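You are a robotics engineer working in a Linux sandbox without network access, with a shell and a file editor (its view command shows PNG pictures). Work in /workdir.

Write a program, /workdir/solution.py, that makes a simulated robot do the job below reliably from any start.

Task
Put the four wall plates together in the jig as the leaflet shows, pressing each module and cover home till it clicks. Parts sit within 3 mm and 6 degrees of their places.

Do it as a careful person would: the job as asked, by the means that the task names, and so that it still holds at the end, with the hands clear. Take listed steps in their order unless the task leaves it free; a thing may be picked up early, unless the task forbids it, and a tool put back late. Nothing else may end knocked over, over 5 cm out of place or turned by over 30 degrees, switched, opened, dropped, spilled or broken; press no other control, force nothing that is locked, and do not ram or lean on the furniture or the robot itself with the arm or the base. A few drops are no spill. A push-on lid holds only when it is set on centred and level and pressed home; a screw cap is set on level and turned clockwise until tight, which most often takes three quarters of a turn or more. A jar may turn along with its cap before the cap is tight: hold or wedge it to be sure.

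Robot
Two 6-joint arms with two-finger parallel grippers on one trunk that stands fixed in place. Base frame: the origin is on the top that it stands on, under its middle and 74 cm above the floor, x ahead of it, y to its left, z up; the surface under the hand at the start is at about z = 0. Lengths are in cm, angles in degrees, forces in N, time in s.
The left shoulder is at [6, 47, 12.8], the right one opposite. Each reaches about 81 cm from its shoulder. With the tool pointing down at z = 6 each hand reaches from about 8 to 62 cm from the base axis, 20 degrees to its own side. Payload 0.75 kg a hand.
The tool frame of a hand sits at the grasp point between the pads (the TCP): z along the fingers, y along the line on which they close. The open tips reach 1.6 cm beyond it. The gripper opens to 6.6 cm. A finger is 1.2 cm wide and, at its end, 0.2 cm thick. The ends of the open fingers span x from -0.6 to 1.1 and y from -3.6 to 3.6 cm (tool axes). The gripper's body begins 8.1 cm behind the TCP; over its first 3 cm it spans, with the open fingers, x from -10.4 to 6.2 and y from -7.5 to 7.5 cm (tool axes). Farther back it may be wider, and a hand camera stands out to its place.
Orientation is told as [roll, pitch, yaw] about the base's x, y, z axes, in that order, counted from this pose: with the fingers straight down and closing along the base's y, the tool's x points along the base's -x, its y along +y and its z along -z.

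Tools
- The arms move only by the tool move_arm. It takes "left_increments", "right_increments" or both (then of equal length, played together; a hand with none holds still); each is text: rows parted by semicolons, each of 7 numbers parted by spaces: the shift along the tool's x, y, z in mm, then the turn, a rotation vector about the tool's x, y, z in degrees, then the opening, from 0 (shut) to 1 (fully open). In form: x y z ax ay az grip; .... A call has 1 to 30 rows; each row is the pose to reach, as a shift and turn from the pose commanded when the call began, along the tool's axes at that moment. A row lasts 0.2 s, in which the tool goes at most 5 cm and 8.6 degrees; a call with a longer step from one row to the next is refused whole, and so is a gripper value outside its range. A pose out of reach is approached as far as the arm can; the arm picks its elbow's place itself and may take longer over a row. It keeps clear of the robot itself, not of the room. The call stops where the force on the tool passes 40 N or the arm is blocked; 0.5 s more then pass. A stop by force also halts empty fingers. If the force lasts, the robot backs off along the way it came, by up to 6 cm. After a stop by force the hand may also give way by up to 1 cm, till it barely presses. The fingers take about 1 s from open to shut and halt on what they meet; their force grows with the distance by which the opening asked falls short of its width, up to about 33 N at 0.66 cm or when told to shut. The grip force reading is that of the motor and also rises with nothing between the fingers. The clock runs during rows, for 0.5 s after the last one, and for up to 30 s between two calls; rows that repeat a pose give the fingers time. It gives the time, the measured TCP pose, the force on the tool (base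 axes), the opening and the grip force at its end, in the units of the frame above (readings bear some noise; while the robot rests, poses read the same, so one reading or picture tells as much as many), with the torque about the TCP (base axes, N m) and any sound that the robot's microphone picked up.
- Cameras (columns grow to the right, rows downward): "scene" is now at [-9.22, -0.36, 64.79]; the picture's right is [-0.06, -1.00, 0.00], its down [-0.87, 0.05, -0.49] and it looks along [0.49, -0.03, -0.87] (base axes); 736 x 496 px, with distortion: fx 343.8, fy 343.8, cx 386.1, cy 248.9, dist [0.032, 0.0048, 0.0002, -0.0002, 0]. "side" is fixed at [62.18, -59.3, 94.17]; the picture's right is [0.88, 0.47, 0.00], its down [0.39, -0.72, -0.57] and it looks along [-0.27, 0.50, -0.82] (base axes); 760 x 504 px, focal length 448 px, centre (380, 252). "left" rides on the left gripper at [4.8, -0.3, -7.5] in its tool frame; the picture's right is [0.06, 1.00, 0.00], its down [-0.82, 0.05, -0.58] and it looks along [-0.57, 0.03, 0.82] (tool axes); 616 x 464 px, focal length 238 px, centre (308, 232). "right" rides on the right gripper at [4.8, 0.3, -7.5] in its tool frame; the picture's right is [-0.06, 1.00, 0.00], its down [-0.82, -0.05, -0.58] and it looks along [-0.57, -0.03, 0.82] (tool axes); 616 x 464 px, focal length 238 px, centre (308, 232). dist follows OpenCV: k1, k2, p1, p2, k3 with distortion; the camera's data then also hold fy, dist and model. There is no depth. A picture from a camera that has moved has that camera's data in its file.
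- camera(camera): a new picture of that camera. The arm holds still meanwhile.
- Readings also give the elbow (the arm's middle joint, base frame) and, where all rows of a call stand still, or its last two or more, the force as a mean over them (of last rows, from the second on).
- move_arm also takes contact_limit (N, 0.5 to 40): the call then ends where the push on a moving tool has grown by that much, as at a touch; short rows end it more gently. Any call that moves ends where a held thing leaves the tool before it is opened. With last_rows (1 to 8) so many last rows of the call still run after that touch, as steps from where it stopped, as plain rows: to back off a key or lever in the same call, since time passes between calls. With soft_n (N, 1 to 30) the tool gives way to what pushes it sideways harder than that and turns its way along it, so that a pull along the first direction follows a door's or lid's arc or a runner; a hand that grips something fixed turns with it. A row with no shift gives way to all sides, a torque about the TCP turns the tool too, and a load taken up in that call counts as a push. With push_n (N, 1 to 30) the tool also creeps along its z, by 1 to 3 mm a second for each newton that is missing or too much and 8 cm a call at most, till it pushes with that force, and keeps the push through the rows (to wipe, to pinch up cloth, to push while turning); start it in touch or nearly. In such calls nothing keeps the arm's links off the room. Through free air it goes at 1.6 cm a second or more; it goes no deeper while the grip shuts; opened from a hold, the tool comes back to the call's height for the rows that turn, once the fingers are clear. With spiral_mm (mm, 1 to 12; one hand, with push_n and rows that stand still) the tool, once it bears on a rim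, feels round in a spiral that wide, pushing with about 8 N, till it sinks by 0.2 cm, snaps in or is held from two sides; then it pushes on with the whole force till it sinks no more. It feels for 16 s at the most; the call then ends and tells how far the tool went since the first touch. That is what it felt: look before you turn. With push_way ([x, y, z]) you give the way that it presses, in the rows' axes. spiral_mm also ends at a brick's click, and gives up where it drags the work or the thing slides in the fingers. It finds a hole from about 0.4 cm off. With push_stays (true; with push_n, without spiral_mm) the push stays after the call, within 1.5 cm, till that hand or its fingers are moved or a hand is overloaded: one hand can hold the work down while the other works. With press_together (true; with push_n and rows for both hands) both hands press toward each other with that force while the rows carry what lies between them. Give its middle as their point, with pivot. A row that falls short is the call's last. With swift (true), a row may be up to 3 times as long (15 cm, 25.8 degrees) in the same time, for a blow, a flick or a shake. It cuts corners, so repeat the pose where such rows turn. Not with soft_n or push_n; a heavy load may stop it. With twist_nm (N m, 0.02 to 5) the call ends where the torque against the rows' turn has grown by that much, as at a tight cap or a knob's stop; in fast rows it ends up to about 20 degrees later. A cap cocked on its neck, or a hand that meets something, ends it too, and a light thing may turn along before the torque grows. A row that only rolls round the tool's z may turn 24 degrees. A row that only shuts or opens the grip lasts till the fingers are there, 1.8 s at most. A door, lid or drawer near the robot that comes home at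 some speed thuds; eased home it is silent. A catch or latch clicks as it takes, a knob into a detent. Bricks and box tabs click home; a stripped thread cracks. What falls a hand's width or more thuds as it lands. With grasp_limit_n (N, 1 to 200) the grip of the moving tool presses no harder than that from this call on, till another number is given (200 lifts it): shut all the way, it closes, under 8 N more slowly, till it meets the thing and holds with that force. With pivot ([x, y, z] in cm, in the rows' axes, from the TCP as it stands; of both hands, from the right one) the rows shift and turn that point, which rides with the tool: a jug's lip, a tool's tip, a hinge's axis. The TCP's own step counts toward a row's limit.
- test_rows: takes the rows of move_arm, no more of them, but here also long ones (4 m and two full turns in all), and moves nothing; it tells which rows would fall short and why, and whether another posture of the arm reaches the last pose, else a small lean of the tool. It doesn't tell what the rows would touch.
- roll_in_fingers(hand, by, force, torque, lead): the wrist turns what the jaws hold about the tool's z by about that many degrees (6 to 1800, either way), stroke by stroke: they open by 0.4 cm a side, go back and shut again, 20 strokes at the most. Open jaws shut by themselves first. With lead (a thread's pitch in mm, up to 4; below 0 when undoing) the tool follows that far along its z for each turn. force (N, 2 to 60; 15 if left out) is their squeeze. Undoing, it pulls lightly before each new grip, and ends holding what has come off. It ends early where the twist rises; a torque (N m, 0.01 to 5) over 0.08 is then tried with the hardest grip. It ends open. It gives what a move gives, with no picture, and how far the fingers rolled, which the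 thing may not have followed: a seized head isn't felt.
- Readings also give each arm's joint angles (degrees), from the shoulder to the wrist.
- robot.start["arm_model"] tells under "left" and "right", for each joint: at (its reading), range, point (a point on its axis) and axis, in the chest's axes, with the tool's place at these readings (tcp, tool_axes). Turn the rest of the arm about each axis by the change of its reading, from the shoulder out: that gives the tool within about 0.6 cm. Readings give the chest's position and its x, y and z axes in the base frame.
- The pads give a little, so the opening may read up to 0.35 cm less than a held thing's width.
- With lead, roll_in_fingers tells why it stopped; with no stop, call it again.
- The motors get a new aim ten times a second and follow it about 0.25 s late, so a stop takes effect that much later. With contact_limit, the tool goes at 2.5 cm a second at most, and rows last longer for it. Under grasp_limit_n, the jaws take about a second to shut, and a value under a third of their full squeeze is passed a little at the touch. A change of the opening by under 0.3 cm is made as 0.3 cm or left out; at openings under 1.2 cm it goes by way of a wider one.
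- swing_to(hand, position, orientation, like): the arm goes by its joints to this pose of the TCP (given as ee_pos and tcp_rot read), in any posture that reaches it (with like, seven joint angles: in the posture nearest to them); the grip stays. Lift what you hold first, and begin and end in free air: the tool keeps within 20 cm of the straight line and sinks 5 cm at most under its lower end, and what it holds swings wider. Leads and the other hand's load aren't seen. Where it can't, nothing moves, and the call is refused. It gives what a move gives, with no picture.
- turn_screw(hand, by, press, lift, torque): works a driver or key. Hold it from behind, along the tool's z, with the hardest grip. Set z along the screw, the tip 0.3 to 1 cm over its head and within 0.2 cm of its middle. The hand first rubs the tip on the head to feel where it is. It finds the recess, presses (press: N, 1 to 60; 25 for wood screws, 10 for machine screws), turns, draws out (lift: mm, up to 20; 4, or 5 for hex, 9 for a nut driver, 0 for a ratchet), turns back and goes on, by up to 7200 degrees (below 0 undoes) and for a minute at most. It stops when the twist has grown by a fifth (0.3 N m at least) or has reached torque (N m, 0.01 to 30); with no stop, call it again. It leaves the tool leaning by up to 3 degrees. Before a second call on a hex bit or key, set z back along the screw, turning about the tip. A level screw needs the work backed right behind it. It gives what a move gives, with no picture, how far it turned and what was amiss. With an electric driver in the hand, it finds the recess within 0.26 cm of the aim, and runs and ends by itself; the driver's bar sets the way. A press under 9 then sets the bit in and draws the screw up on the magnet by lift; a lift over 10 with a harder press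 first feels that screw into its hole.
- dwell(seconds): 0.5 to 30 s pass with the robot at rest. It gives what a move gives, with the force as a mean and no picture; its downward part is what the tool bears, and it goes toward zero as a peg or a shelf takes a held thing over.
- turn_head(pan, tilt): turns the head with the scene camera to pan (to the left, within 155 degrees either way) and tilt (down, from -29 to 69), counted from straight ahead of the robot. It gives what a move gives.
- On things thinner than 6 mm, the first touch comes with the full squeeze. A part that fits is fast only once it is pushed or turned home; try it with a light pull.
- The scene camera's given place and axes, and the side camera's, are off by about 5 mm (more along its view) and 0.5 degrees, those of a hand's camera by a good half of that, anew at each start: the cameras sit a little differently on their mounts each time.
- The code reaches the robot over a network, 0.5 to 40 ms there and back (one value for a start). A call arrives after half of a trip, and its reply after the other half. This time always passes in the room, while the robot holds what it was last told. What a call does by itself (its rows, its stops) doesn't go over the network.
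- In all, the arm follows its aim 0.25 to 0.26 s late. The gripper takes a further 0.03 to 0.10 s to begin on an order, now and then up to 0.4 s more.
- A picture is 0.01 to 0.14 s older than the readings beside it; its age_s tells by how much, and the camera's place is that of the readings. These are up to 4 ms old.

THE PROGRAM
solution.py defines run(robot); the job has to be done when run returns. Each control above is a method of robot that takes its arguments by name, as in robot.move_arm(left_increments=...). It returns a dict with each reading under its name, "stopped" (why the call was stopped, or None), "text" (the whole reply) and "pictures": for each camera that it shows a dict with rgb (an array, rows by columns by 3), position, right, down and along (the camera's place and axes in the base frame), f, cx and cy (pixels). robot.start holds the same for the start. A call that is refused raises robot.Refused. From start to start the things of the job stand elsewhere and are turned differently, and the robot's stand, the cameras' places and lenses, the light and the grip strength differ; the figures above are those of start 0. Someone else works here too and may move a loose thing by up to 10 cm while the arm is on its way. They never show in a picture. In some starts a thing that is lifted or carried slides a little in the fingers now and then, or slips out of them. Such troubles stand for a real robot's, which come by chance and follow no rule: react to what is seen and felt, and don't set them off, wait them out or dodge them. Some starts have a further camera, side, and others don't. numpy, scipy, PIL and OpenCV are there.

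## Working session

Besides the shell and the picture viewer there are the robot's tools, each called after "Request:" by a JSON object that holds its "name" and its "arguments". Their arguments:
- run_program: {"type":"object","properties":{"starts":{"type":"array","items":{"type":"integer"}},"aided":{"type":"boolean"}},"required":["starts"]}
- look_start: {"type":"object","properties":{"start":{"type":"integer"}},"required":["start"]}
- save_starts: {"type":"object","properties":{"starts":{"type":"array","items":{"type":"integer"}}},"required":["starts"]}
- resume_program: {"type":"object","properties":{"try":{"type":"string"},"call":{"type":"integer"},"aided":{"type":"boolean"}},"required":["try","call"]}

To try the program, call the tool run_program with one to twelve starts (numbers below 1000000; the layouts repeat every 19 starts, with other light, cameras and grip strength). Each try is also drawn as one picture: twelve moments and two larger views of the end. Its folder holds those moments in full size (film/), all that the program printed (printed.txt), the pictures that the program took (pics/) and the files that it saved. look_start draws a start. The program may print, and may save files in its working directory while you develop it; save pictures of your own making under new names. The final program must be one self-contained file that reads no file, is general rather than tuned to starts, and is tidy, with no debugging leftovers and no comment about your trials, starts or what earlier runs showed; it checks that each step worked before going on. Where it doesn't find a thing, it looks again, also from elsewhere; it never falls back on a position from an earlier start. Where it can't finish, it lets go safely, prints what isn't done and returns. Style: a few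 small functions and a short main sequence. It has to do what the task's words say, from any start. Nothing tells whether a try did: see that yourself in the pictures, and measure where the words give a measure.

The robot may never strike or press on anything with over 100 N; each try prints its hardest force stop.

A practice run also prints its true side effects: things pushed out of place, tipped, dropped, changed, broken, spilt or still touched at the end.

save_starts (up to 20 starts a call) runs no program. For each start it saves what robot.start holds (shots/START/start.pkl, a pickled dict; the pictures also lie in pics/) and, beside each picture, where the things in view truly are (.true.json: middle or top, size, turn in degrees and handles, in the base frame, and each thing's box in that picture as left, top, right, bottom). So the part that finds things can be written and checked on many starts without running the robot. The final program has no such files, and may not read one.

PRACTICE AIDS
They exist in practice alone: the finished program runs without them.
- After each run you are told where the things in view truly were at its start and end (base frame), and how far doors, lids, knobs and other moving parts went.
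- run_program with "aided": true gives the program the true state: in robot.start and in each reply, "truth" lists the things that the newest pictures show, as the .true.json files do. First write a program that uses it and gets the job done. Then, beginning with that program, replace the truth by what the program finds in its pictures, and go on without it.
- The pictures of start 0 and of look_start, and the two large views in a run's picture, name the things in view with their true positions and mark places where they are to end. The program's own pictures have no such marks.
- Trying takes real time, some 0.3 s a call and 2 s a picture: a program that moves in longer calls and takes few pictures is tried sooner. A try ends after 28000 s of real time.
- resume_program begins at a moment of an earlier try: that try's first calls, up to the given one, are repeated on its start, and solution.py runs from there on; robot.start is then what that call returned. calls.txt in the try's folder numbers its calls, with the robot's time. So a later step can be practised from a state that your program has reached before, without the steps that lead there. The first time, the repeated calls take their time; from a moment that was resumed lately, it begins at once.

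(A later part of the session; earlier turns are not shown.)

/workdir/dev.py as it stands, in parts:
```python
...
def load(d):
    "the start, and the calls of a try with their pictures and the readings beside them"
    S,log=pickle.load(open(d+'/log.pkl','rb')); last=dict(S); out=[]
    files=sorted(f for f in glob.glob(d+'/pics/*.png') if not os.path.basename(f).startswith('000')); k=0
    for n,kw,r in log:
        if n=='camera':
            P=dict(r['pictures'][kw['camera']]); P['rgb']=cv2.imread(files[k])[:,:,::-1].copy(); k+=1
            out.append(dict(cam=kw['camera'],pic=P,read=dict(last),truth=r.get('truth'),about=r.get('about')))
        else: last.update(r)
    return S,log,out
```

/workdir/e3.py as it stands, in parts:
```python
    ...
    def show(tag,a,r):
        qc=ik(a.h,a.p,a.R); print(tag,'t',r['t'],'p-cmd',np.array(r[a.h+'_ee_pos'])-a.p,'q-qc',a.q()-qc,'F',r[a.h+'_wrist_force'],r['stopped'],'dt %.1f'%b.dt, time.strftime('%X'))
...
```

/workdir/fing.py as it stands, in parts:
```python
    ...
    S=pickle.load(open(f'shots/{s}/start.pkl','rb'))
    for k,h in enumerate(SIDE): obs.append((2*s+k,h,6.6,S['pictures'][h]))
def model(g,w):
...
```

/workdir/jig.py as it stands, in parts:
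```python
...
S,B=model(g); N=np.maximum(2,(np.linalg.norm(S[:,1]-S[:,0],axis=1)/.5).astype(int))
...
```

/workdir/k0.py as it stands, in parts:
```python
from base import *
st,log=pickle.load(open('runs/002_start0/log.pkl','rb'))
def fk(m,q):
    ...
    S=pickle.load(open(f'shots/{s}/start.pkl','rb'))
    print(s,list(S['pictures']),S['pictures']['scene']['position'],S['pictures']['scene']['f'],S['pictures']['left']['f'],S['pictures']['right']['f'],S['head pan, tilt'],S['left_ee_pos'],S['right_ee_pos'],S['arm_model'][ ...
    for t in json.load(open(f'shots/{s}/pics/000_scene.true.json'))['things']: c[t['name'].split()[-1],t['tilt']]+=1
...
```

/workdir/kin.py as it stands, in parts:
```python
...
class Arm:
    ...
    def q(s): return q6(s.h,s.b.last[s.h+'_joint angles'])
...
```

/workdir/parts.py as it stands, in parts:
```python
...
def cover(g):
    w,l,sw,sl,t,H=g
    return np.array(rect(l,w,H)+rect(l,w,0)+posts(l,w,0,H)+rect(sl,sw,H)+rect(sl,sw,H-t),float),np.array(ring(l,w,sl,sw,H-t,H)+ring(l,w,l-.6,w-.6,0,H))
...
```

View /workdir/tmp/a.png

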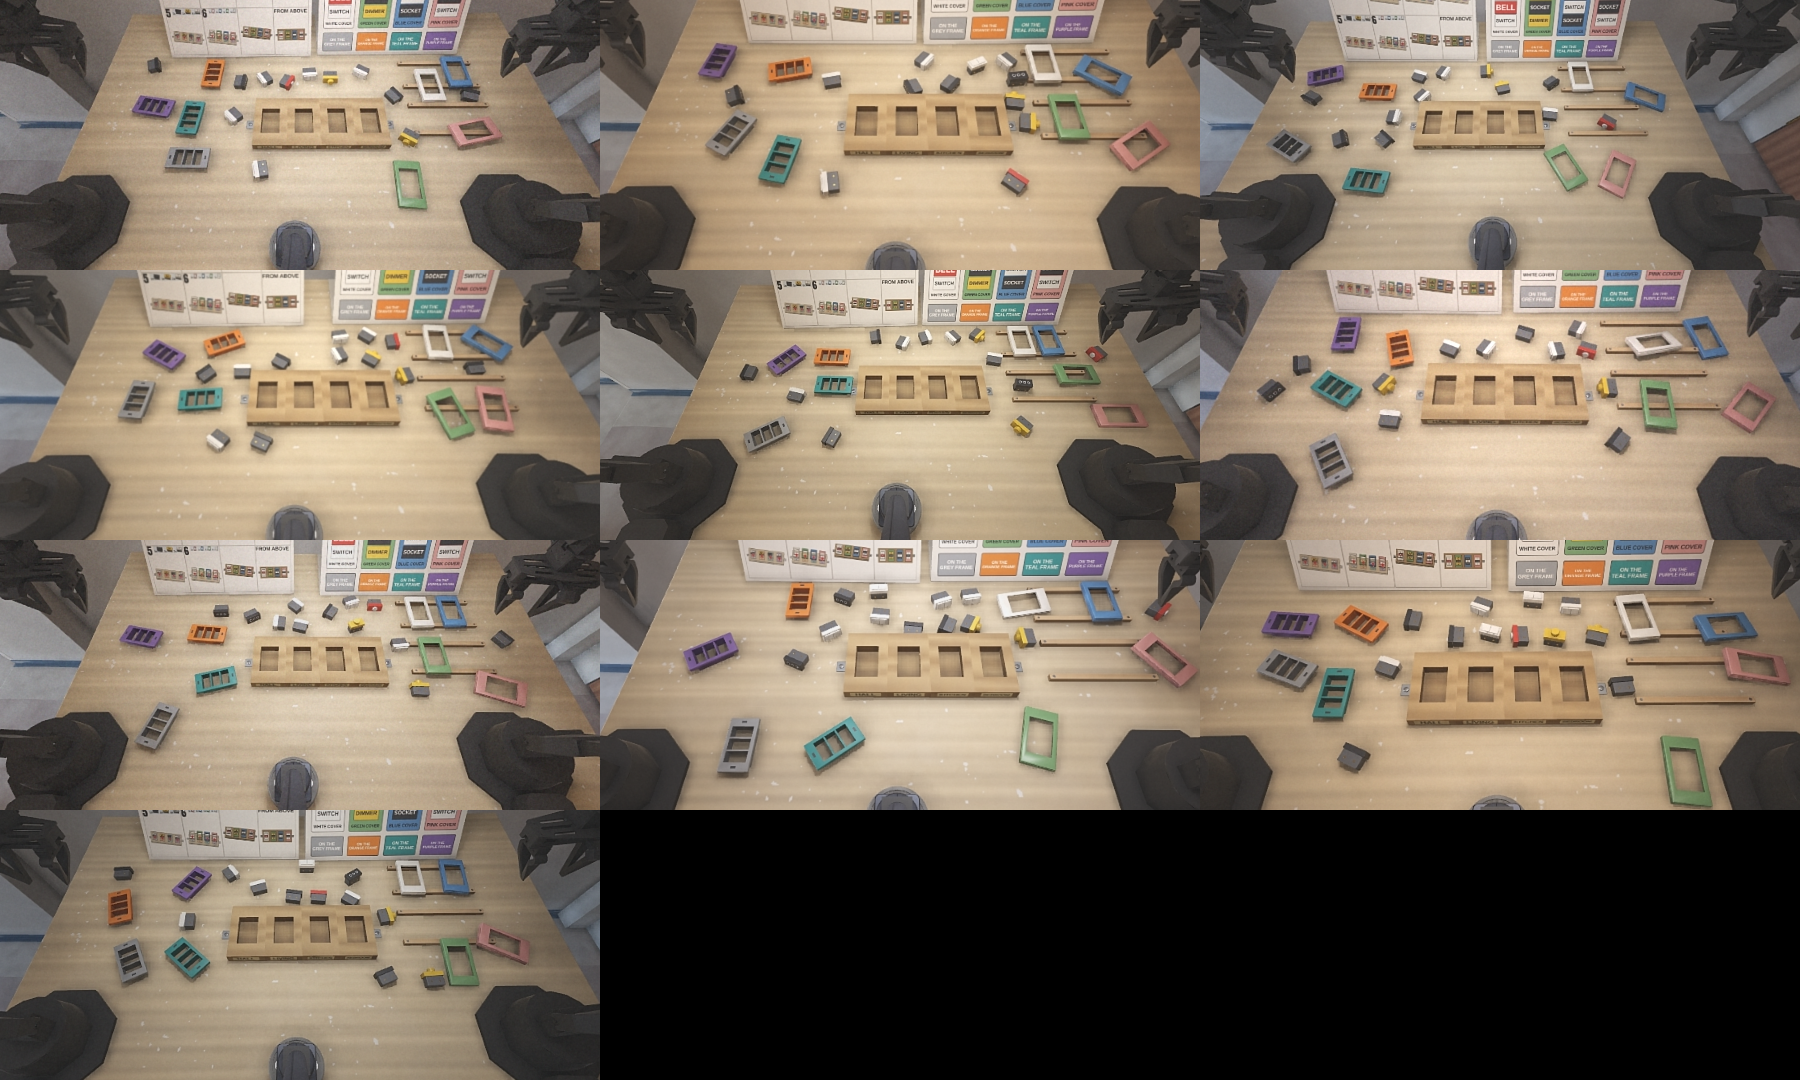

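```bash
mkdir -p /workdir/src /workdir/old; cd /workdir; mv e1.py e2.py e3.py k0.py fing.py jig.py armfit.py parts.py old/; cat > src/a_geo.py <<'E'
"""Puts four wall plates together in the jig. Lengths are in cm, angles in degrees, poses are 4 x 4 matrices."""
from functools import cached_property
from itertools import product

import cv2
import numpy as np
from scipy.optimize import least_squares
from scipy.spatial.transform import Rotation

# What the leaflet shows, from left to right: frame, modules from far to near, cover.
PLATES = [('grey', ('switch', 'bell', 'switch'), 'white'),
          ('orange', ('dimmer', 'socket', 'dimmer'), 'green'),
          ('teal', ('socket', 'switch', 'socket'), 'blue'),
          ('purple', ('switch', 'socket', 'switch'), 'pink')]


# ---------------------------------------------------------------- poses

def pose(x=0., y=0., z=0., rx=0., ry=0., rz=0.):
    """A shift and a rotation vector as a matrix."""
    T = np.eye(4)
    T[:3, :3] = cv2.Rodrigues(np.radians([rx, ry, rz]).astype(float))[0]
    T[:3, 3] = x, y, z
    return T


def unpose(T):
    return np.r_[T[:3, 3], Rotation.from_matrix(T[:3, :3]).as_rotvec(degrees=True)]


def frame(position, axes):
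    T = np.eye(4)
    T[:3, :3], T[:3, 3] = axes, position
    return T


def inv(T):
    return frame(-T[:3, :3].T @ T[:3, 3], T[:3, :3].T)


def apply(T, points):
    return points @ T[:3, :3].T + T[:3, 3]


def norm(v):
    return np.linalg.norm(v, axis=-1)


def gap(A, B):
    """Shift and turn that lead from pose A to pose B, in base axes."""
    return np.r_[B[:3, 3] - A[:3, 3], unpose(B @ inv(A))[3:]]


def heading(v):
    return np.degrees(np.arctan2(v[1], v[0]))


def wrap(angle, period=360):
    return (angle + period / 2) % period - period / 2


def grid(reach, step, axes=((1, 0, 0), (0, 1, 0))):
    """Shifts that fill a disc."""
    ticks = np.arange(-int(reach / step), int(reach / step) + 1) * step
    spots = np.array(list(product(ticks, ticks)))
    return spots[norm(spots) <= reach + 1e-6] @ np.array(axes, float)


DOWN = pose(ry=180)
HALF_TURN = pose(rz=180)


# ---------------------------------------------------------------- arm geometry

SIDE = {'left': 1, 'right': -1}
LOW = np.array([-175, -104, 2, -175, -105, -175])
HIGH = np.array([175, 70, 178, 175, 126, 175])
UPPER_ARM, FOREARM, HAND = np.array([5.955, 0, 30]), 30, 19.97


def shoulder(hand):
    return np.array([6, 47 * SIDE[hand], 12.8])


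def spin(axis, angle):
    c, s = np.cos(np.radians(angle)), np.sin(np.radians(angle))
    return np.array([[c, 0, s], [0, 1, 0], [-s, 0, c]] if axis == 'y' else [[c, -s, 0], [s, c, 0], [0, 0, 1]])


def chain(hand, q):
    """The tool's pose, and a point and the axis of each joint."""
    waist = spin('z', q[0])
    elbow = shoulder(hand) + waist @ spin('y', q[1]) @ UPPER_ARM
    fore = waist @ spin('y', q[1] + q[2])
    wrist = elbow + FOREARM * fore[:, 2]
    rolled = fore @ spin('z', q[3])
    tool = rolled @ spin('y', q[4]) @ spin('z', q[5])
    return (frame(wrist + HAND * tool[:, 2], tool), np.array([shoulder(hand)] * 2 + [elbow] + [wrist] * 3),
            np.array([waist[:, 2], waist[:, 1], waist[:, 1], fore[:, 2], rolled[:, 1], tool[:, 2]]))


def forward(hand, q):
    return chain(hand, q)[0]


def inverse(hand, T, roll=0.):
    """Joint angles for a tool pose with the forearm's roll nearest to the given one, or None out of reach."""
    wrist = T[:3, 3] - HAND * T[:3, 2] - shoulder(hand)
    upper, lean = norm(UPPER_ARM), np.arctan2(UPPER_ARM[0], UPPER_ARM[2])
    cosine = (wrist @ wrist - upper ** 2 - FOREARM ** 2) / (2 * upper * FOREARM)
    if abs(cosine) > 1:
        return None
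    bend = np.arccos(cosine)
    rise = np.arctan2(norm(wrist[:2]), wrist[2]) - np.arctan2(FOREARM * np.sin(bend), upper + FOREARM * cosine)
    arm = [heading(wrist), np.degrees(rise - lean), np.degrees(bend + lean)]
    M = (spin('z', arm[0]) @ spin('y', arm[1] + arm[2])).T @ T[:3, :3]
    a, b, c = heading(M[:, 2]), np.degrees(np.arccos(np.clip(M[2, 2], -1, 1))), heading([-M[2, 0], M[2, 1]])
    return np.array(arm + min([a, b, c], [wrap(a + 180), -b, wrap(c + 180)], key=lambda w: abs(w[0] - roll)))


def weight_torques(hand, q):
    """What the links' weights load each joint with, in N m."""
    T, points, axes = chain(hand, q)
    links = [(.8, (points[0] + points[2]) / 2, 2), (.75, (points[2] + points[3]) / 2, 3),
             (.15, points[3] + 5 * T[:3, 2], 5), (.6, T[:3, 3] - T[:3, :3] @ [1, 0, 10], 6)]
    torques = np.zeros(6)
    for mass, middle, joints in links:
        lever = middle - points[:joints]
        torques[:joints] += .0981 * mass * (axes[:joints, 1] * lever[:, 0] - axes[:joints, 0] * lever[:, 1])
    return torques
E
cat > src/b_shapes.py <<'E'


# ---------------------------------------------------------------- shapes of the things

JIG_TOP, POCKET_PITCH, SLOT_PITCH = 2.4, 8.6, 2.3
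FLANGE = 1.3          # height of a frame's flange above its bottom
MODULE_BODY, MODULE_TOP = 2.1, 3.05


def box(length, width, z0, z1, x=0., y=0.):
    return [[x - length / 2, y - width / 2, z0], [x + length / 2, y + width / 2, z1]]


def ring(length, width, inner_length, inner_width, z0, z1, y=0.):
    return [b for s in (-1, 1) for b in (
        box((length - inner_length) / 2, inner_width, z0, z1, s * (length + inner_length) / 4, y),
        box(length, (width - inner_width) / 2, z0, z1, 0, y + s * (width + inner_width) / 4))]


def outline(length, width, z, x=0., y=0.):
    corners = [[x + a * length / 2, y + b * width / 2, z] for a, b in ((-1, -1), (1, -1), (1, 1), (-1, 1))]
    return [[corners[i - 1], corners[i]] for i in range(4)]


def posts(length, width, z0, z1, y=0.):
    return [[a, b] for (a, _), (b, _) in zip(outline(length, width, z0, 0, y), outline(length, width, z1, 0, y))]


def wire(length, width, z0, z1):
    return outline(length, width, z0) + outline(length, width, z1) + posts(length, width, z0, z1)


def crosses(points, eye, boxes):
    """Whether a box lies between each point and the eye."""
    ray = (eye - points)[:, None] + 1e-9
    a, b = (boxes[:, 0] + .02 - points[:, None]) / ray, (boxes[:, 1] - .02 - points[:, None]) / ray
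    enter, leave = np.minimum(a, b).max(2), np.maximum(a, b).min(2)
    return ((enter < leave) & (leave > 0) & (enter < 1)).any(1)


def depth_in(points, boxes):
    """How deep each point lies in a set of boxes; below zero, how far outside."""
    beyond = np.maximum(boxes[:, 0] - points[..., None, :], points[..., None, :] - boxes[:, 1])
    return -(norm(np.maximum(beyond, 0)) + np.minimum(beyond.max(-1), 0)).min(-1)


def face_samples(block, spacing):
    """Rows of point, normal and area that cover a box."""
    size = block[1] - block[0]
    counts = np.maximum(1, np.round(size / spacing)).astype(int)
    for axis, end in product(range(3), range(2)):
        ticks = [[end] if i == axis else (np.arange(n) + .5) / n for i, n in enumerate(counts)]
        area = np.delete(size / counts, axis).prod()
        for share in product(*ticks):
            yield [*(block[0] + size * share), *np.eye(3)[axis] * (2 * end - 1), area]


class Shape:
    """Painted boxes, with points on their edges and faces to look for in pictures."""

    def __init__(self, kind, painted, lines, spacing):
        self.kind = kind
        self.boxes = np.array([b for _, blocks in painted for b in blocks], float)
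        self.bounds = np.array([self.boxes[:, 0].min(0), self.boxes[:, 1].max(0)])
        self.middle = self.bounds.mean(0)
        self.corners = np.array([c for b in self.boxes for c in product(*b.T)])
        runs = [(a, b, max(1, round(norm(b - a) / spacing))) for a, b in np.array(lines, float)]
        self.edge = np.array([a + (b - a) * (i + .5) / n for a, b, n in runs for i in range(n)])
        self.along = np.array([(b - a) / norm(b - a) for a, b, n in runs for _ in range(n)])
        rows = np.array([[*row, PAINTS.index(paint)] for paint, blocks in painted if paint
                         for b in np.array(blocks, float) for row in face_samples(b, 2 * spacing)]).reshape(-1, 8)
        rows = rows[depth_in(rows[:, :3] + .01 * rows[:, 3:6], self.boxes) < 0]
        self.skin, self.normal, self.area, self.paint = rows[:, :3], rows[:, 3:6], rows[:, 6], rows[:, 7].astype(int)


def frame_shape(paint):
    bars = [s * SLOT_PITCH / 2 for s in (-1, 1)]
    blocks = ring(9.8, 5.2, 6.62, 3.9, FLANGE, 2) + ring(7.2, 4.5, 6.62, 3.9, 0, FLANGE)
    lines = wire(9.8, 5.2, FLANGE, 2) + outline(6.62, 3.9, 2) + outline(6.62, 3.9, 0) + outline(7.2, 4.5, 0)
    lines += [line for x in bars for line in outline(.28, 3.9, 1.9, x)[::2]]
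    return Shape('frame', [(paint, blocks + [box(.28, 3.9, 0, 1.9, x) for x in bars])], lines, .4)


def module_shape(paint, control=None, size=(.1, .1, .01)):
    painted = [('body', [box(1.82, 3.73, 0, MODULE_BODY)]), (paint, [box(2.15, 4.18, MODULE_BODY, MODULE_TOP)]),
               (control, [box(*size[:2], MODULE_TOP, MODULE_TOP + size[2])])]
    lines = wire(2.15, 4.18, MODULE_BODY, MODULE_TOP) + outline(1.82, 3.73, 0) + posts(1.82, 3.73, 0, MODULE_BODY)
    return Shape('module', painted, lines, .25)


def cover_shape(paint):
    blocks = ring(11, 6, 7.1, 4.4, .75, 1.2) + ring(11, 6, 10.1, 5.45, 0, .75)
    return Shape('cover', [(paint, blocks)], wire(11, 6, 0, 1.2) + outline(7.1, 4.4, 1.2), .4)


def jig_shape():
    pockets = [(1.5 - i) * POCKET_PITCH for i in range(4)]
    blocks = [b for y in pockets for b in ring(14.15, POCKET_PITCH, 7.42, 4.7, 0, JIG_TOP, y)]
    lines = outline(14.15, 4 * POCKET_PITCH, JIG_TOP) + posts(14.15, 4 * POCKET_PITCH, 0, JIG_TOP)
    return Shape('jig', [(None, blocks)], lines + [e for y in pockets for e in outline(7.42, 4.7, JIG_TOP, 0, y)], .5)


PAINTS = ['grey', 'orange', 'teal', 'purple', 'white', 'green', 'blue', 'pink', 'red', 'yellow', 'black', 'body']
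SHAPES = {'switch': module_shape('white', 'white', (1.6, 3.3, .35)), 'socket': module_shape('black'),
          'bell': module_shape('red', 'white', (1.2, 1.2, .35)), 'dimmer': module_shape('yellow', 'yellow', (1.4, 1.4, .95)),
          **{plate[0]: frame_shape(plate[0]) for plate in PLATES}, **{plate[2]: cover_shape(plate[2]) for plate in PLATES},
          'jig': jig_shape(), 'rail': Shape('rail', [(None, [box(1.2, 21, 0, 1.2)])], wire(1.2, 21, 0, 1.2), .5)}
E
cat > src/c_view.py <<'E'


# ---------------------------------------------------------------- pictures

def sample(image, pixels):
    found = cv2.remap(image, pixels.astype(np.float32), None, cv2.INTER_LINEAR, borderMode=cv2.BORDER_REPLICATE)
    return found.reshape(*pixels.shape[:2], -1)


class View:
    """A picture without distortion, the camera's pose, and which pixels are free of the robot."""

    def __init__(self, picture, T):
        self.T, self.f = T, picture['f']
        self.centre = np.array([picture['cx'], picture['cy']]) - .5
        rgb = np.asarray(picture['rgb'])
        if 'dist' in picture:
            lens = lambda fy: np.array([[self.f, 0, self.centre[0]], [0, fy, self.centre[1]], [0, 0, 1]])
            rgb = cv2.undistort(rgb, lens(picture.get('fy', self.f)), np.array(picture['dist'], float), None, lens(self.f))
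        self.rgb = rgb
        self.image = cv2.GaussianBlur(rgb.astype(np.float32), (0, 0), .7)
        self.free = np.pad(np.ones(np.array(rgb.shape[:2]) - 8, np.uint8), 4)
        self.ridges = {}

    def pixels(self, points):
        seen = apply(inv(self.T), points)
        return self.f * seen[..., :2] / np.maximum(seen[..., 2:], .5) + self.centre

    def ground(self, pixels, z):
        """Where the rays through these pixels meet a level plane."""
        rays = np.concatenate([pixels - self.centre, np.full(pixels.shape[:-1] + (1,), self.f)], -1) @ self.T[:3, :3].T
        return self.T[:3, 3] + rays * (z - self.T[2, 3]) / np.minimum(rays[..., 2:], -1e-3)

    def index(self, pixels):
        rows, columns = self.free.shape
        return np.clip(pixels[..., 1] + .5, 0, rows - 1).astype(np.int32) * columns + \
            np.clip(pixels[..., 0] + .5, 0, columns - 1).astype(np.int32)

    def shows(self, points):
        return self.free.ravel()[self.index(self.pixels(points))] > 0

    def silhouette(self, bodies, grow=0):
        """The pixels that convex bodies, given by their corners, cover."""
        mask = np.zeros_like(self.free)
        for corners in bodies:
            cv2.fillConvexPoly(mask, cv2.convexHull(np.round(self.pixels(corners)).astype(np.int32)), 1)
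        return cv2.dilate(mask, np.ones((2 * grow + 1,) * 2, np.uint8)) > 0

    def ridge_maps(self, width):
        """For eight directions, how near each pixel is to an edge that faces that way."""
        if width not in self.ridges:
            light = self.image.mean(2, keepdims=True) + 40
            gx, gy = (cv2.Sobel(self.image, -1, *order) / 8 / light for order in ((1, 0), (0, 1)))
            xx, xy, yy = (gx * gx).sum(2), (gx * gy).sum(2), (gy * gy).sum(2)
            maps = [np.maximum((xx - yy) * np.cos(t) + 2 * xy * np.sin(t), 0) / (xx + yy + .025 ** 2)
                    for t in np.arange(8, dtype=np.float32) * np.float32(np.pi / 4)]
            kernel = np.ones((width, width), np.uint8)
            self.ridges[width] = np.array([cv2.GaussianBlur(cv2.dilate(m * m * self.free, kernel), (0, 0), width / 2.5)
                                           for m in maps]).reshape(8, -1)
        return self.ridges[width]

    def edges_of(self, shape, T, cover=()):
        """The shape's edge points that face the camera, with their pixels and normals in the picture."""
        points, along = apply(T, shape.edge), shape.along @ T[:3, :3].T
        keep = self.unhidden(points, [(shape, T), *cover])
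        points, pixels = points[keep], self.pixels(points[keep])
        run = self.pixels(points + .05 * along[keep]) - pixels
        return points, pixels, run[:, ::-1] * [1, -1] / (norm(run)[:, None] + 1e-9)

    def unhidden(self, points, things):
        keep = apply(inv(self.T), points)[:, 2] > 1
        for shape, T in things:
            keep &= ~crosses(apply(inv(T), points), (inv(T) @ self.T)[:3, 3], shape.boxes)
        return keep

    def skin_of(self, shape, T, cover=()):
        """The shape's face points in sight, with their paints and the areas that they show."""
        points = apply(T, shape.skin)
        to_eye = self.T[:3, 3] - points
        area = shape.area * ((shape.normal @ T[:3, :3].T) * to_eye).sum(1) / norm(to_eye)
        keep = area > 0
        keep[keep] = self.unhidden(points[keep], [(shape, T), *cover])
        return points[keep], shape.paint[keep], area[keep]

    def nearest_edges(self, pixels, normals, reach):
        """Distance along each normal to the likeliest edge, and how far that edge can be trusted."""
        steps = np.arange(-reach - 1, reach + 1.01, .5)
        line = pixels[:, None] + steps[:, None] * normals[:, None]
        profile = sum(sample(self.image, line + k * normals[:, None, ::-1] * [1, -1]) for k in (-1.5, 0, 1.5)) / 3
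        slope = norm(profile[:, 2:] - profile[:, :-2]) / (profile.mean((1, 2))[:, None] + 40)
        before, at, after, steps = slope[:, :-2], slope[:, 1:-1], slope[:, 2:], steps[2:-2]
        merit = (at >= before) * (at > after) * np.minimum(at, .15) * np.exp(-(steps / reach) ** 2)
        best = np.arange(len(pixels)), merit.argmax(1)
        a, b, c = before[best], at[best], after[best]
        offset = steps[best[1]] + np.clip(.25 * (a - c) / np.minimum(a - 2 * b + c, -1e-9), -.5, .5)
        return offset, np.clip((b - .015) / .04, 0, 1) * (merit[best] > 0)


def refine(view, shape, T, slack, reaches=(4, 3, 2, 2), cover=(), axes=np.eye(3)):
    """Fits the shape's edges to the picture, within the slack (three shifts, three turns) along the axes.
    Returns the pose and the share of the edges in sight that were met."""
    start, pivot, x, met = T, frame(apply(T, shape.middle), axes), np.zeros(6), 0.
    prior = np.diag(1 / np.square(slack))
    for reach in reaches:
        points, pixels, normals = view.edges_of(shape, T, cover)
        keep = view.shows(points)
        if keep.sum() < 12:
            return T, 0.
        points, pixels, normals = points[keep], pixels[keep], normals[keep]
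        offset, trust = view.nearest_edges(pixels, normals, reach)
        pull = np.c_[normals * view.f, -(normals * (pixels - view.centre)).sum(1)] / apply(inv(view.T), points)[:, 2:]
        pull = pull @ view.T[:3, :3].T
        J = np.c_[pull @ axes, np.radians(np.cross(points - apply(T, shape.middle), pull)) @ axes]
        step = np.zeros(6)
        for _ in range(5):
            weight = trust / (1 + (4 * (offset - J @ step) / reach) ** 2) * min(1, 60 / len(points)) * (2 / reach) ** 2
            step = np.linalg.solve(J.T @ (J * weight[:, None]) + prior, J.T @ (weight * offset) - prior @ x)
        x += step
        T = pivot @ pose(*x) @ inv(pivot) @ start
        met = np.mean(trust / (1 + (offset - J @ step) ** 4))
    return T, met
E
cat > lib.py <<'E'
import glob,os,sys,pickle,time,json
for f in sorted(glob.glob('/workdir/src/[a-y]_*.py')): exec(compile(open(f).read(),f,'exec'))
np.set_printoptions(precision=2,suppress=True,linewidth=200)
def sheet(ims,cols,out='/workdir/tmp/a.png',scale=1):
    ims=[cv2.resize(np.ascontiguousarray(i),None,fx=scale,fy=scale,interpolation=cv2.INTER_CUBIC if scale>1 else cv2.INTER_AREA) for i in ims]
    h=max(i.shape[0] for i in ims); w=max(i.shape[1] for i in ims)
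    S=np.zeros((h*((len(ims)+cols-1)//cols),w*cols,3),np.uint8)
    for k,i in enumerate(ims): S[k//cols*h:k//cols*h+i.shape[0],k%cols*w:k%cols*w+i.shape[1]]=i
    cv2.imwrite(out,S[:,:,::-1])
def load(d):
    S,log=pickle.load(open(d+'/log.pkl','rb')); last=dict(S); out=[]
    files=sorted(f for f in glob.glob(d+'/pics/*.png') if not os.path.basename(f).startswith('000')); k=0
    for n,kw,r in log:
        if n=='camera':
            P=r['pictures'][kw['camera']]; P['rgb']=cv2.imread(files[k])[:,:,::-1].copy(); k+=1
            out.append(dict(cam=kw['camera'],pic=P,read=dict(last),truth=r.get('truth'),about=r.get('about')))
        else: last.update(r)
    return S,log,out
def camT(P):
    u,_,v=np.linalg.svd(np.array([P['right'],P['down'],P['along']]).T); return frame(P['position'],u@v)
def draw(v,things,scale=2,crop=None,flip=False,text=None):
    im=cv2.resize((255*(v.rgb/255.)**.8).astype(np.uint8),None,fx=scale,fy=scale,interpolation=cv2.INTER_CUBIC)
    for t in things:
        sh,T=t[:2]; col=t[2] if len(t)>2 else (255,0,0)
        for u in v.edges_of(sh,T)[1]:
            if abs(u).max()<3000: cv2.circle(im,tuple(np.round(((u+.5)*scale-.5)*4).astype(int)),3,col,-1,cv2.LINE_AA,2)
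    if crop is not None:
        c=np.maximum(np.array(crop)*scale,0).astype(int); im=im[c[1]:c[3],c[0]:c[2]]
    im=np.ascontiguousarray(im[::-1,::-1] if flip else im)
    if text: cv2.putText(im,text,(3,14),0,.45,(0,0,255),1,cv2.LINE_AA)
    return im
def truename(t):
    w=t['name'].split(); return w[1] if w[1] in('switch','bell','dimmer','socket') else w[0]
def truepose(t):
    n=truename(t); sh=SHAPES[n]; c=t['centre']
    if sh.kind=='module': R=pose(rz=t['yaw']-90)@pose(ry=85 if t['tilt']>45 else 0)
    else: R=pose(rz=t['yaw']+90)
    return pose(*c)@R@pose(*-sh.middle)
E
cat > /tmp/s3.py <<'E'
import sys; sys.path.insert(0,'/workdir')
from lib import *
for n,s in SHAPES.items(): print(n,len(s.edge),len(s.skin),end='; ')
for s in (1901,1902): 
    t=load(f'runs/005_start{s}')[2][0]['truth']; u=json.load(open(f'shots/{s-1900}/pics/000_scene.true.json'))['things']
    print([(a['name'][:9],a['centre']) for a in t[:3]],[(a['name'][:9],a['centre']) for a in u[:3]])
data=[]; ims=[]
for s in range(1901,1911):
    S,log,V=load(f'runs/005_start{s}'); v=View(V[0]['pic'],camT(V[0]['pic'])); th=[(SHAPES[truename(t)],truepose(t)) for t in V[0]['truth'] if t['tilt']<2 or t['tilt']>80]
    class All: pass
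    a=All(); e=[(v.edges_of(sh,T)) for sh,T in th]
    a.edge=np.concatenate([apply(T,sh.edge)[v.unhidden(apply(T,sh.edge),[(sh,T)])] for sh,T in th]); a.along=np.concatenate([(sh.along@T[:3,:3].T)[v.unhidden(apply(T,sh.edge),[(sh,T)])] for sh,T in th]); a.boxes=np.array([box(.1,.1,-9,-8)]); a.middle=v.T[:3,3]
    _,px,n=v.edges_of(a,np.eye(4)); b=np.round(np.arctan2(n[:,1],n[:,0])/np.pi*8).astype(int)%8; sh=grid(12,1)[:,:2]
    d=sh[v.ridge_maps(1)[b,v.index(px+sh[:,None])].sum(1).argmax()]
    T0=v.T@pose(rx=-np.degrees(d[1]/v.f),ry=np.degrees(d[0]/v.f))@inv(v.T)
    T,met=refine(v,a,T0,(1,1,1,1,1,1),(3,3,2,2,2,2)); Tc=inv(T)@v.T; print(s,d,'%.2f'%met,gap(v.T,Tc)); v.T=Tc
    data.append(Tc); ims.append(draw(v,th,2.5,(130,140,630,330)))
pickle.dump(data,open('tmp/scenecams.pkl','wb')); sheet([ims[0],ims[3]],1)
E
python3 /tmp/s3.py
```

```text
switch 196 225; socket 196 196; bell 196 204; dimmer 196 225; grey 362 356; orange 362 356; teal 362 356; purple 362 356; white 242 302; green 242 302; blue 242 302; pink 242 302; jig 406 0; rail 184 0; [('grey modu', [20.1, 25.5, 1.0]), ('orange mo', [46.5, 23.5, 1.0]), ('teal modu', [31.5, 27.1, 1.0])] [('grey modu', [20.1, 25.5, 1.0]), ('orange mo', [46.5, 23.5, 1.0]), ('teal modu', [31.5, 27.1, 1.0])]
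[('grey modu', [27.7, 34.2, 1.0]), ('orange mo', [44.7, 24.9, 1.0]), ('teal modu', [21.6, 23.0, 1.0])] [('grey modu', [27.7, 34.2, 1.0]), ('orange mo', [44.7, 24.9, 1.0]), ('teal modu', [21.6, 23.0, 1.0])]
1901 [-1.  0.] 0.84 [ 0.41 -0.34 -0.24  0.1   0.13 -0.15]
1902 [0. 1.] 0.82 [-0.01 -0.25 -0.09  0.17 -0.27  0.08]
1903 [-4.  2.] 0.84 [ 0.08 -0.26  0.24 -0.29 -0.19 -0.48]
1904 [-2.  4.] 0.79 [ 0.37  0.1  -0.37 -0.35 -0.66 -0.24]
1905 [ 1. -3.] 0.84 [ 0.06 -0.12 -0.3   0.21  0.5   0.05]
1906 [ 2. -1.] 0.86 [ 0.2  -0.16 -0.68  0.13 -0.14  0.52]
1907 [-3.  0.] 0.83 [-0.69 -0.    0.66 -0.47 -0.01 -0.21]
1908 [2. 1.] 0.83 [-0.22 -0.06  0.09  0.25 -0.3   0.25]
1909 [-1.  0.] 0.86 [ 0.41  0.2  -0.51  0.04  0.06 -0.4 ]
1910 [-1.  0.] 0.85 [ 0.03 -0.04 -0.32  0.24 -0.02 -0.43]
```

View /workdir/tmp/a.png

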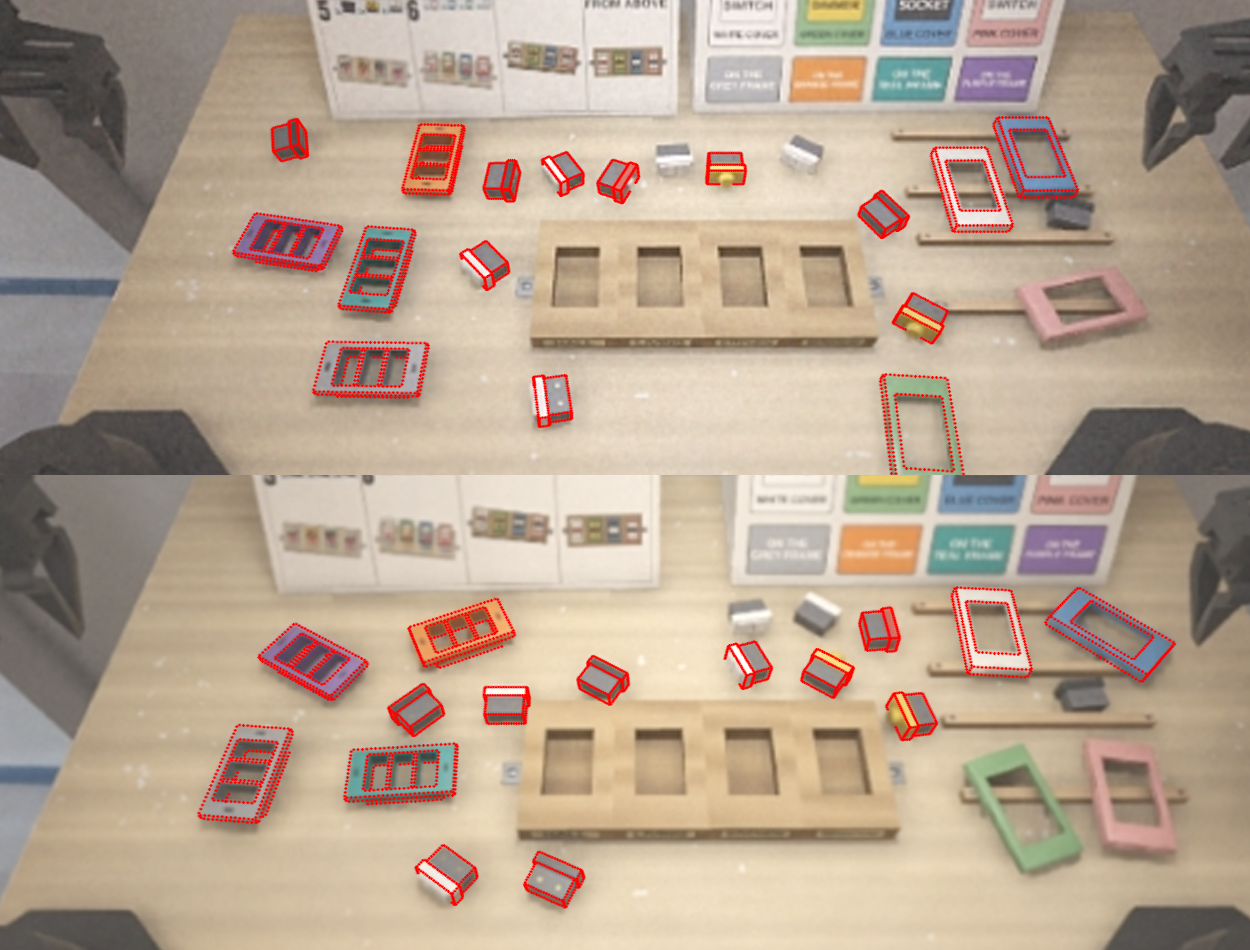

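```bash
cd /workdir; cat >> src/c_view.py <<'E'


def search(view, shape, poses, shifts, count, width=3, cover=()):
    """Tries each pose with each shift against the picture's edges and colours. Returns the best few."""
    ridges, to_camera, found = view.ridge_maps(width), inv(view.T), []
    moves = (shifts @ view.T[:3, :3]).astype(np.float32)[:, None]

    def look_up(points):
        seen = apply(to_camera, points).astype(np.float32) + moves
        return view.index(seen[..., :2] * (np.float32(view.f) / np.maximum(seen[..., 2:], .5)) + view.centre.astype(np.float32))

    for T in poses:
        points, _, normals = (a[::2] for a in view.edges_of(shape, T, cover))
        at = look_up(points)
        facing = np.round(heading(normals.T) / 22.5).astype(int) % 8
        score = ridges[facing, at].sum(1) / (view.free.ravel()[at].sum(1) + .15 * len(points) + 1)
        if len(shape.skin):
            points, paint, area = view.skin_of(shape, T, cover)
            score = score + view.paint_maps[paint, look_up(points)] @ area / (area.sum() + 1e-6)
        found.append((score.max(), pose(*shifts[score.argmax()]) @ T))
    return [T for _, T in sorted(found, key=lambda f: -f[0])[:count]]
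E
cat > src/d_hand.py <<'E'


# ---------------------------------------------------------------- the hands

FINGER = np.array([[.81, 0, 1.6], [-.12, 0, 1.6], [.81, .14, 1.6], [-2.26, .62, -4], [1.52, 1.83, -2],
                   [-2.9, .8, -5.7], [2.3, 1.2, -5.2], [2.3, 2.9, -5.2], [-2.9, 2.9, -5.7]])
TIP = np.array([.35, 0, 1.6])


def fingers(width):
    return [(FINGER + [0, width / 2, 0]) * [1, side, 1] for side in (1, -1)]


def nominal_mount(hand):
    along = np.array([-.574, .0347 * SIDE[hand], .8181])
    down = np.cross(along, [.0605 * SIDE[hand], .9982, 0])
    along, down = along / norm(along), down / norm(down)
    return frame([4.8, -.3 * SIDE[hand], -7.55], np.array([np.cross(down, along), down, along]).T)


def find_mount(picture, hand, width):
    """The camera's true place on the hand, from where it sees the fingers."""
    view = View(picture, nominal_mount(hand))
    view.image = np.minimum(view.image, .6 * np.median(view.image))
    lines = [[f[a], f[b]] for f in fingers(width) for a, b in ((0, 1), (1, 3), (2, 4))]
    shape = Shape('fingers', [(None, [box(.01, .01, -.01, .01)])], lines, .12)
    shape.middle = view.T[:3, 3]
    tries = [pose(*view.T[:3, 2] * d) for d in np.arange(-.6, .7, .15)]
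    guesses = search(view, shape, tries, grid(.8, .04, view.T[:3, :2].T), 3)
    T, met = max((refine(view, shape, T, (.2, .2, .2, .3, .3, .3)) for T in guesses), key=lambda f: f[1])
    return inv(T) @ view.T, met
E
cat > /tmp/s4.py <<'E'
import sys; sys.path.insert(0,'/workdir')
from lib import *
def rd(h,r):
    T=frame(r[h+'_ee_pos'],Rotation.from_euler('xyz',r[h+'_tcp_rot'],degrees=True).as_matrix())@DOWN; return T
def q6(h,q7):
    q=np.delete(np.array(q7,float),2); return q*[-1,1,1,-1,1,-1] if h=='left' else q
cams=pickle.load(open('tmp/scenecams.pkl','rb')); out={}
for k,s in enumerate(range(1901,1911)):
    S,log,V=load(f'runs/005_start{s}'); v=View(V[0]['pic'],camT(V[0]['pic'])); J=SHAPES['jig']; t=time.time()
    G=search(v,J,[pose(30,0,0,rz=a) for a in range(-14,15,2)],grid(10,.25),3,1); Tj,met=max((refine(v,J,T,(1,1,.001,.01,.01,3),(3,2,2)) for T in G),key=lambda f:f[1])
    Tt=cams[k]@inv(v.T)@Tj; print(s,'jig',unpose(Tj),'%.2f'%met,'by true camera',unpose(Tt),'%.1fs'%(time.time()-t)); obs=[]; mounts={}
    for h in SIDE:
        W=[x for x in V if x['cam']==h]; M=[find_mount(x['pic'],h,x['read'][h+'_width']) for x in W[:4]]; print('  ',h,[(unpose(inv(nominal_mount(h))@m)[:3],round(float(e),2)) for m,e in M])
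        Tm=mounts[h]=M[0][0]; line=[]
        for x in W[2:10]:
            Tr=rd(h,x['read']); v=View(x['pic'],Tr@Tm); v.free[v.silhouette([apply(Tr,f) for f in fingers(x['read'][h+'_width'])],4)]=0; t=time.time()
            G=search(v,J,[v.T@pose(rx=a,ry=b,rz=c)@inv(v.T)@Tj for a in(-5,0,5) for b in(-5,0,5) for c in range(-8,9,2)],grid(1.4,.12,v.T[:3,:2].T),6,5)
            T,met=max((refine(v,J,T,(2,2,2,8,8,8),(10,8,6,4,3,2,2)) for T in G),key=lambda f:f[1]); line.append('%.2f'%met)
            obs.append((h,q6(h,x['read'][h+'_joint angles']),Tr,inv(T)@v.T,met))
        print('     ',line,'%.1fs'%(time.time()-t))
    out[s]=(Tj,Tt,mounts,obs)
pickle.dump(out,open('tmp/cal.pkl','wb'))
E
python3 /tmp/s4.py
```

```text
1901 jig [29.97 -6.21 -0.    0.   -0.    0.2 ] 0.96 by true camera [30.21 -6.55 -0.34  0.1   0.13  0.05] 0.5s
   left [(array([-0.26, -0.11,  0.44]), 0.98), (array([-0.26, -0.12,  0.51]), 0.92), (array([-0.28, -0.11,  0.46]), 0.97), (array([-0.28, -0.08,  0.43]), 0.96)]
      ['0.96', '0.98', '0.93', '0.97', '0.98', '0.96', '0.94', '0.86'] 0.4s
   right [(array([-0.03,  0.02,  0.79]), 0.82), (array([ 0.46, -0.65,  0.45]), 0.28), (array([0.  , 0.04, 0.76]), 0.96), (array([-0.  ,  0.06,  0.76]), 0.94)]
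      ['0.97', '0.90', '0.96', '0.98', '0.97', '0.99', '0.94', '0.93'] 0.4s
1902 jig [29.68 -6.49 -0.    0.    0.   -0.01] 0.87 by true camera [29.99 -6.49  0.08  0.17 -0.27  0.07] 0.6s
   left [(array([ 0.02, -0.24, -0.35]), 0.99), (array([ 0.01, -0.25, -0.31]), 0.97), (array([-0.01, -0.24, -0.35]), 0.97), (array([ 0.01, -0.23, -0.35]), 0.96)]
      ['0.99', '0.99', '0.95', '0.98', '0.98', '0.99', '0.96', '0.90'] 0.4s
   right [(array([-0.02,  0.17, -0.45]), 0.95), (array([0.11, 0.49, 0.06]), 0.52), (array([-0.01,  0.19, -0.43]), 0.96), (array([-0.02,  0.19, -0.44]), 0.96)]
      ['0.97', '0.93', '0.93', '0.98', '0.98', '0.98', '0.95', '0.94'] 0.4s
1903 jig [29.46  4.41 -0.   -0.    0.    0.21] 0.87 by true camera [29.8   3.5   0.35 -0.29 -0.19 -0.27] 0.5s
   left [(array([-0.11, -0.05, -0.08]), 0.99), (array([-0.11, -0.14,  0.28]), 0.84), (array([-0.14, -0.05, -0.08]), 0.92), (array([-0.13, -0.05, -0.09]), 0.92)]
      ['0.96', '0.94', '0.89', '0.95', '0.96', '0.96', '0.85', '0.85'] 0.4s
   right [(array([0.15, 0.18, 0.65]), 0.86), (array([ 0.63, -0.46,  0.6 ]), 0.28), (array([0.16, 0.22, 0.62]), 0.95), (array([0.17, 0.2 , 0.62]), 0.93)]
      ['0.98', '0.92', '0.92', '0.97', '0.96', '1.00', '0.93', '0.88'] 0.4s
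1904 jig [28.96 -6.14 -0.    0.    0.    0.08] 0.84 by true camera [30.04 -6.6   0.1  -0.35 -0.66 -0.15] 0.6s
   left [(array([-0.04,  0.14, -0.37]), 0.93), (array([ 0.04, -0.11,  0.73]), 0.6), (array([-0.04,  0.17, -0.42]), 0.93), (array([-0.03,  0.18, -0.44]), 0.9)]
      ['0.69', '0.93', '0.50', '0.96', '0.97', '0.93', '0.89', '0.92'] 0.4s
   right [(array([ 0.22, -0.2 ,  0.73]), 0.89), (array([ 0.61, -0.3 ,  0.6 ]), 0.37), (array([ 0.23, -0.15,  0.67]), 0.91), (array([ 0.22, -0.16,  0.69]), 0.95)]
      ['0.96', '0.88', '0.91', '0.93', '0.96', '0.97', '0.87', '0.90'] 0.4s
1905 jig [30.91 -6.73  0.   -0.   -0.   -0.  ] 0.98 by true camera [30.4  -6.58 -0.67  0.21  0.5   0.05] 0.5s
   left [(array([-0.03, -0.16,  0.24]), 0.93), (array([-0.04, -0.21,  0.41]), 0.91), (array([-0.05, -0.15,  0.25]), 0.93), (array([-0.04, -0.15,  0.23]), 0.9)]
      ['0.97', '0.98', '0.92', '0.95', '0.82', '0.97', '0.94', '0.86'] 0.4s
   right [(array([-0.22,  0.24,  0.35]), 0.76), (array([ 0.32, -0.75, -0.16]), 0.27), (array([-0.19,  0.28,  0.31]), 0.91), (array([-0.19,  0.28,  0.31]), 0.94)]
      ['0.96', '0.95', '0.99', '0.97', '0.99', '0.98', '0.91', '0.94'] 0.3s
1906 jig [30.03 -1.86 -0.    0.    0.   -0.5 ] 0.96 by true camera [30.41 -1.53 -0.59  0.13 -0.14  0.02] 0.5s
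   left [(array([0.34, 0.01, 0.23]), 0.95), (array([ 0.32, -0.07,  0.54]), 0.81), (array([0.3 , 0.  , 0.26]), 0.92), (array([0.3 , 0.01, 0.25]), 0.95)]
      ['0.98', '0.91', '0.96', '0.97', '0.97', '0.96', '0.91', '0.89'] 0.4s
   right [(array([ 0.02, -0.13, -0.07]), 0.87), (array([ 0.03, -0.24,  0.38]), 0.54), (array([ 0.03, -0.11, -0.09]), 0.96), (array([ 0.02, -0.08, -0.13]), 0.91)]
      ['0.98', '0.95', '0.92', '0.97', '0.95', '1.00', '0.97', '0.92'] 0.3s
1907 jig [30.29 -5.78 -0.    0.    0.   -0.06] 0.71 by true camera [29.59 -6.47  0.72 -0.47 -0.01 -0.27] 0.5s
   left [(array([-0.04, -0.07,  0.09]), 0.93), (array([-0.04, -0.16,  0.42]), 0.88), (array([-0.08, -0.06,  0.1 ]), 0.94), (array([-0.06, -0.06,  0.09]), 0.93)]
      ['0.95', '0.97', '0.90', '0.93', '0.98', '0.96', '0.86', '0.79'] 0.3s
   right [(array([0.21, 0.19, 0.06]), 0.95), (array([0.36, 0.75, 0.32]), 0.48), (array([0.23, 0.21, 0.04]), 0.96), (array([0.22, 0.24, 0.02]), 0.96)]
      ['0.98', '0.95', '0.95', '0.99', '0.99', '0.99', '0.98', '0.98'] 0.3s
1908 jig [29.79 -6.84 -0.    0.    0.   -0.05] 0.79 by true camera [29.93 -6.46  0.26  0.25 -0.3   0.2 ] 0.5s
   left [(array([0.16, 0.2 , 0.23]), 0.99), (array([0.16, 0.13, 0.47]), 0.96), (array([0.14, 0.2 , 0.25]), 0.96), (array([0.16, 0.22, 0.24]), 0.98)]
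      ['0.97', '0.96', '0.94', '0.97', '0.99', '0.95', '0.92', '0.87'] 0.3s
   right [(array([-0.02,  0.02,  0.15]), 0.94), (array([ 0.23, -0.21,  0.6 ]), 0.43), (array([-0.01,  0.04,  0.13]), 0.95), (array([-0.01,  0.04,  0.14]), 0.93)]
      ['0.96', '0.90', '0.94', '0.97', '0.97', '0.99', '0.87', '0.95'] 0.3s
1909 jig [24.98 -1.53 -0.    0.    0.    0.32] 0.94 by true camera [25.3  -1.52 -0.55  0.04  0.06 -0.08] 0.4s
   left [(array([-0.05,  0.  ,  0.11]), 0.93), (array([-0.05, -0.06,  0.37]), 0.92), (array([-0.08, -0.02,  0.16]), 0.95), (array([-0.08, -0.01,  0.15]), 0.97)]
      ['0.94', '0.95', '0.98', '0.96', '0.96', '0.98', '0.96', '0.98'] 0.3s
   right [(array([-0.03, -0.48,  0.56]), 0.91), (array([-0.04, -0.51,  0.65]), 0.52), (array([-0.02, -0.48,  0.57]), 0.95), (array([-0.04, -0.48,  0.56]), 0.94)]
      ['0.94', '0.97', '0.97', '0.98', '0.96', '0.98', '0.98', '0.97'] 0.3s
1910 jig [30.23 -1.47 -0.    0.    0.    0.48] 0.94 by true camera [30.27 -1.53 -0.31  0.24 -0.02  0.04] 0.5s
   left [(array([-0.17, -0.  ,  0.11]), 0.99), (array([-0.18, -0.05,  0.36]), 0.68), (array([-0.19,  0.02,  0.09]), 0.94), (array([-0.2 ,  0.02,  0.1 ]), 0.92)]
      ['0.96', '0.89', '0.88', '0.97', '0.96', '0.96', '0.89', '0.89'] 0.3s
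   right [(array([-0.1 , -0.16, -0.05]), 0.89), (array([ 0.14, -0.41,  0.6 ]), 0.4), (array([-0.08, -0.15, -0.06]), 0.95), (array([-0.08, -0.12, -0.08]), 0.9)]
      ['0.96', '0.93', '0.90', '0.95', '0.95', '0.98', '0.90', '0.85'] 0.3s
```

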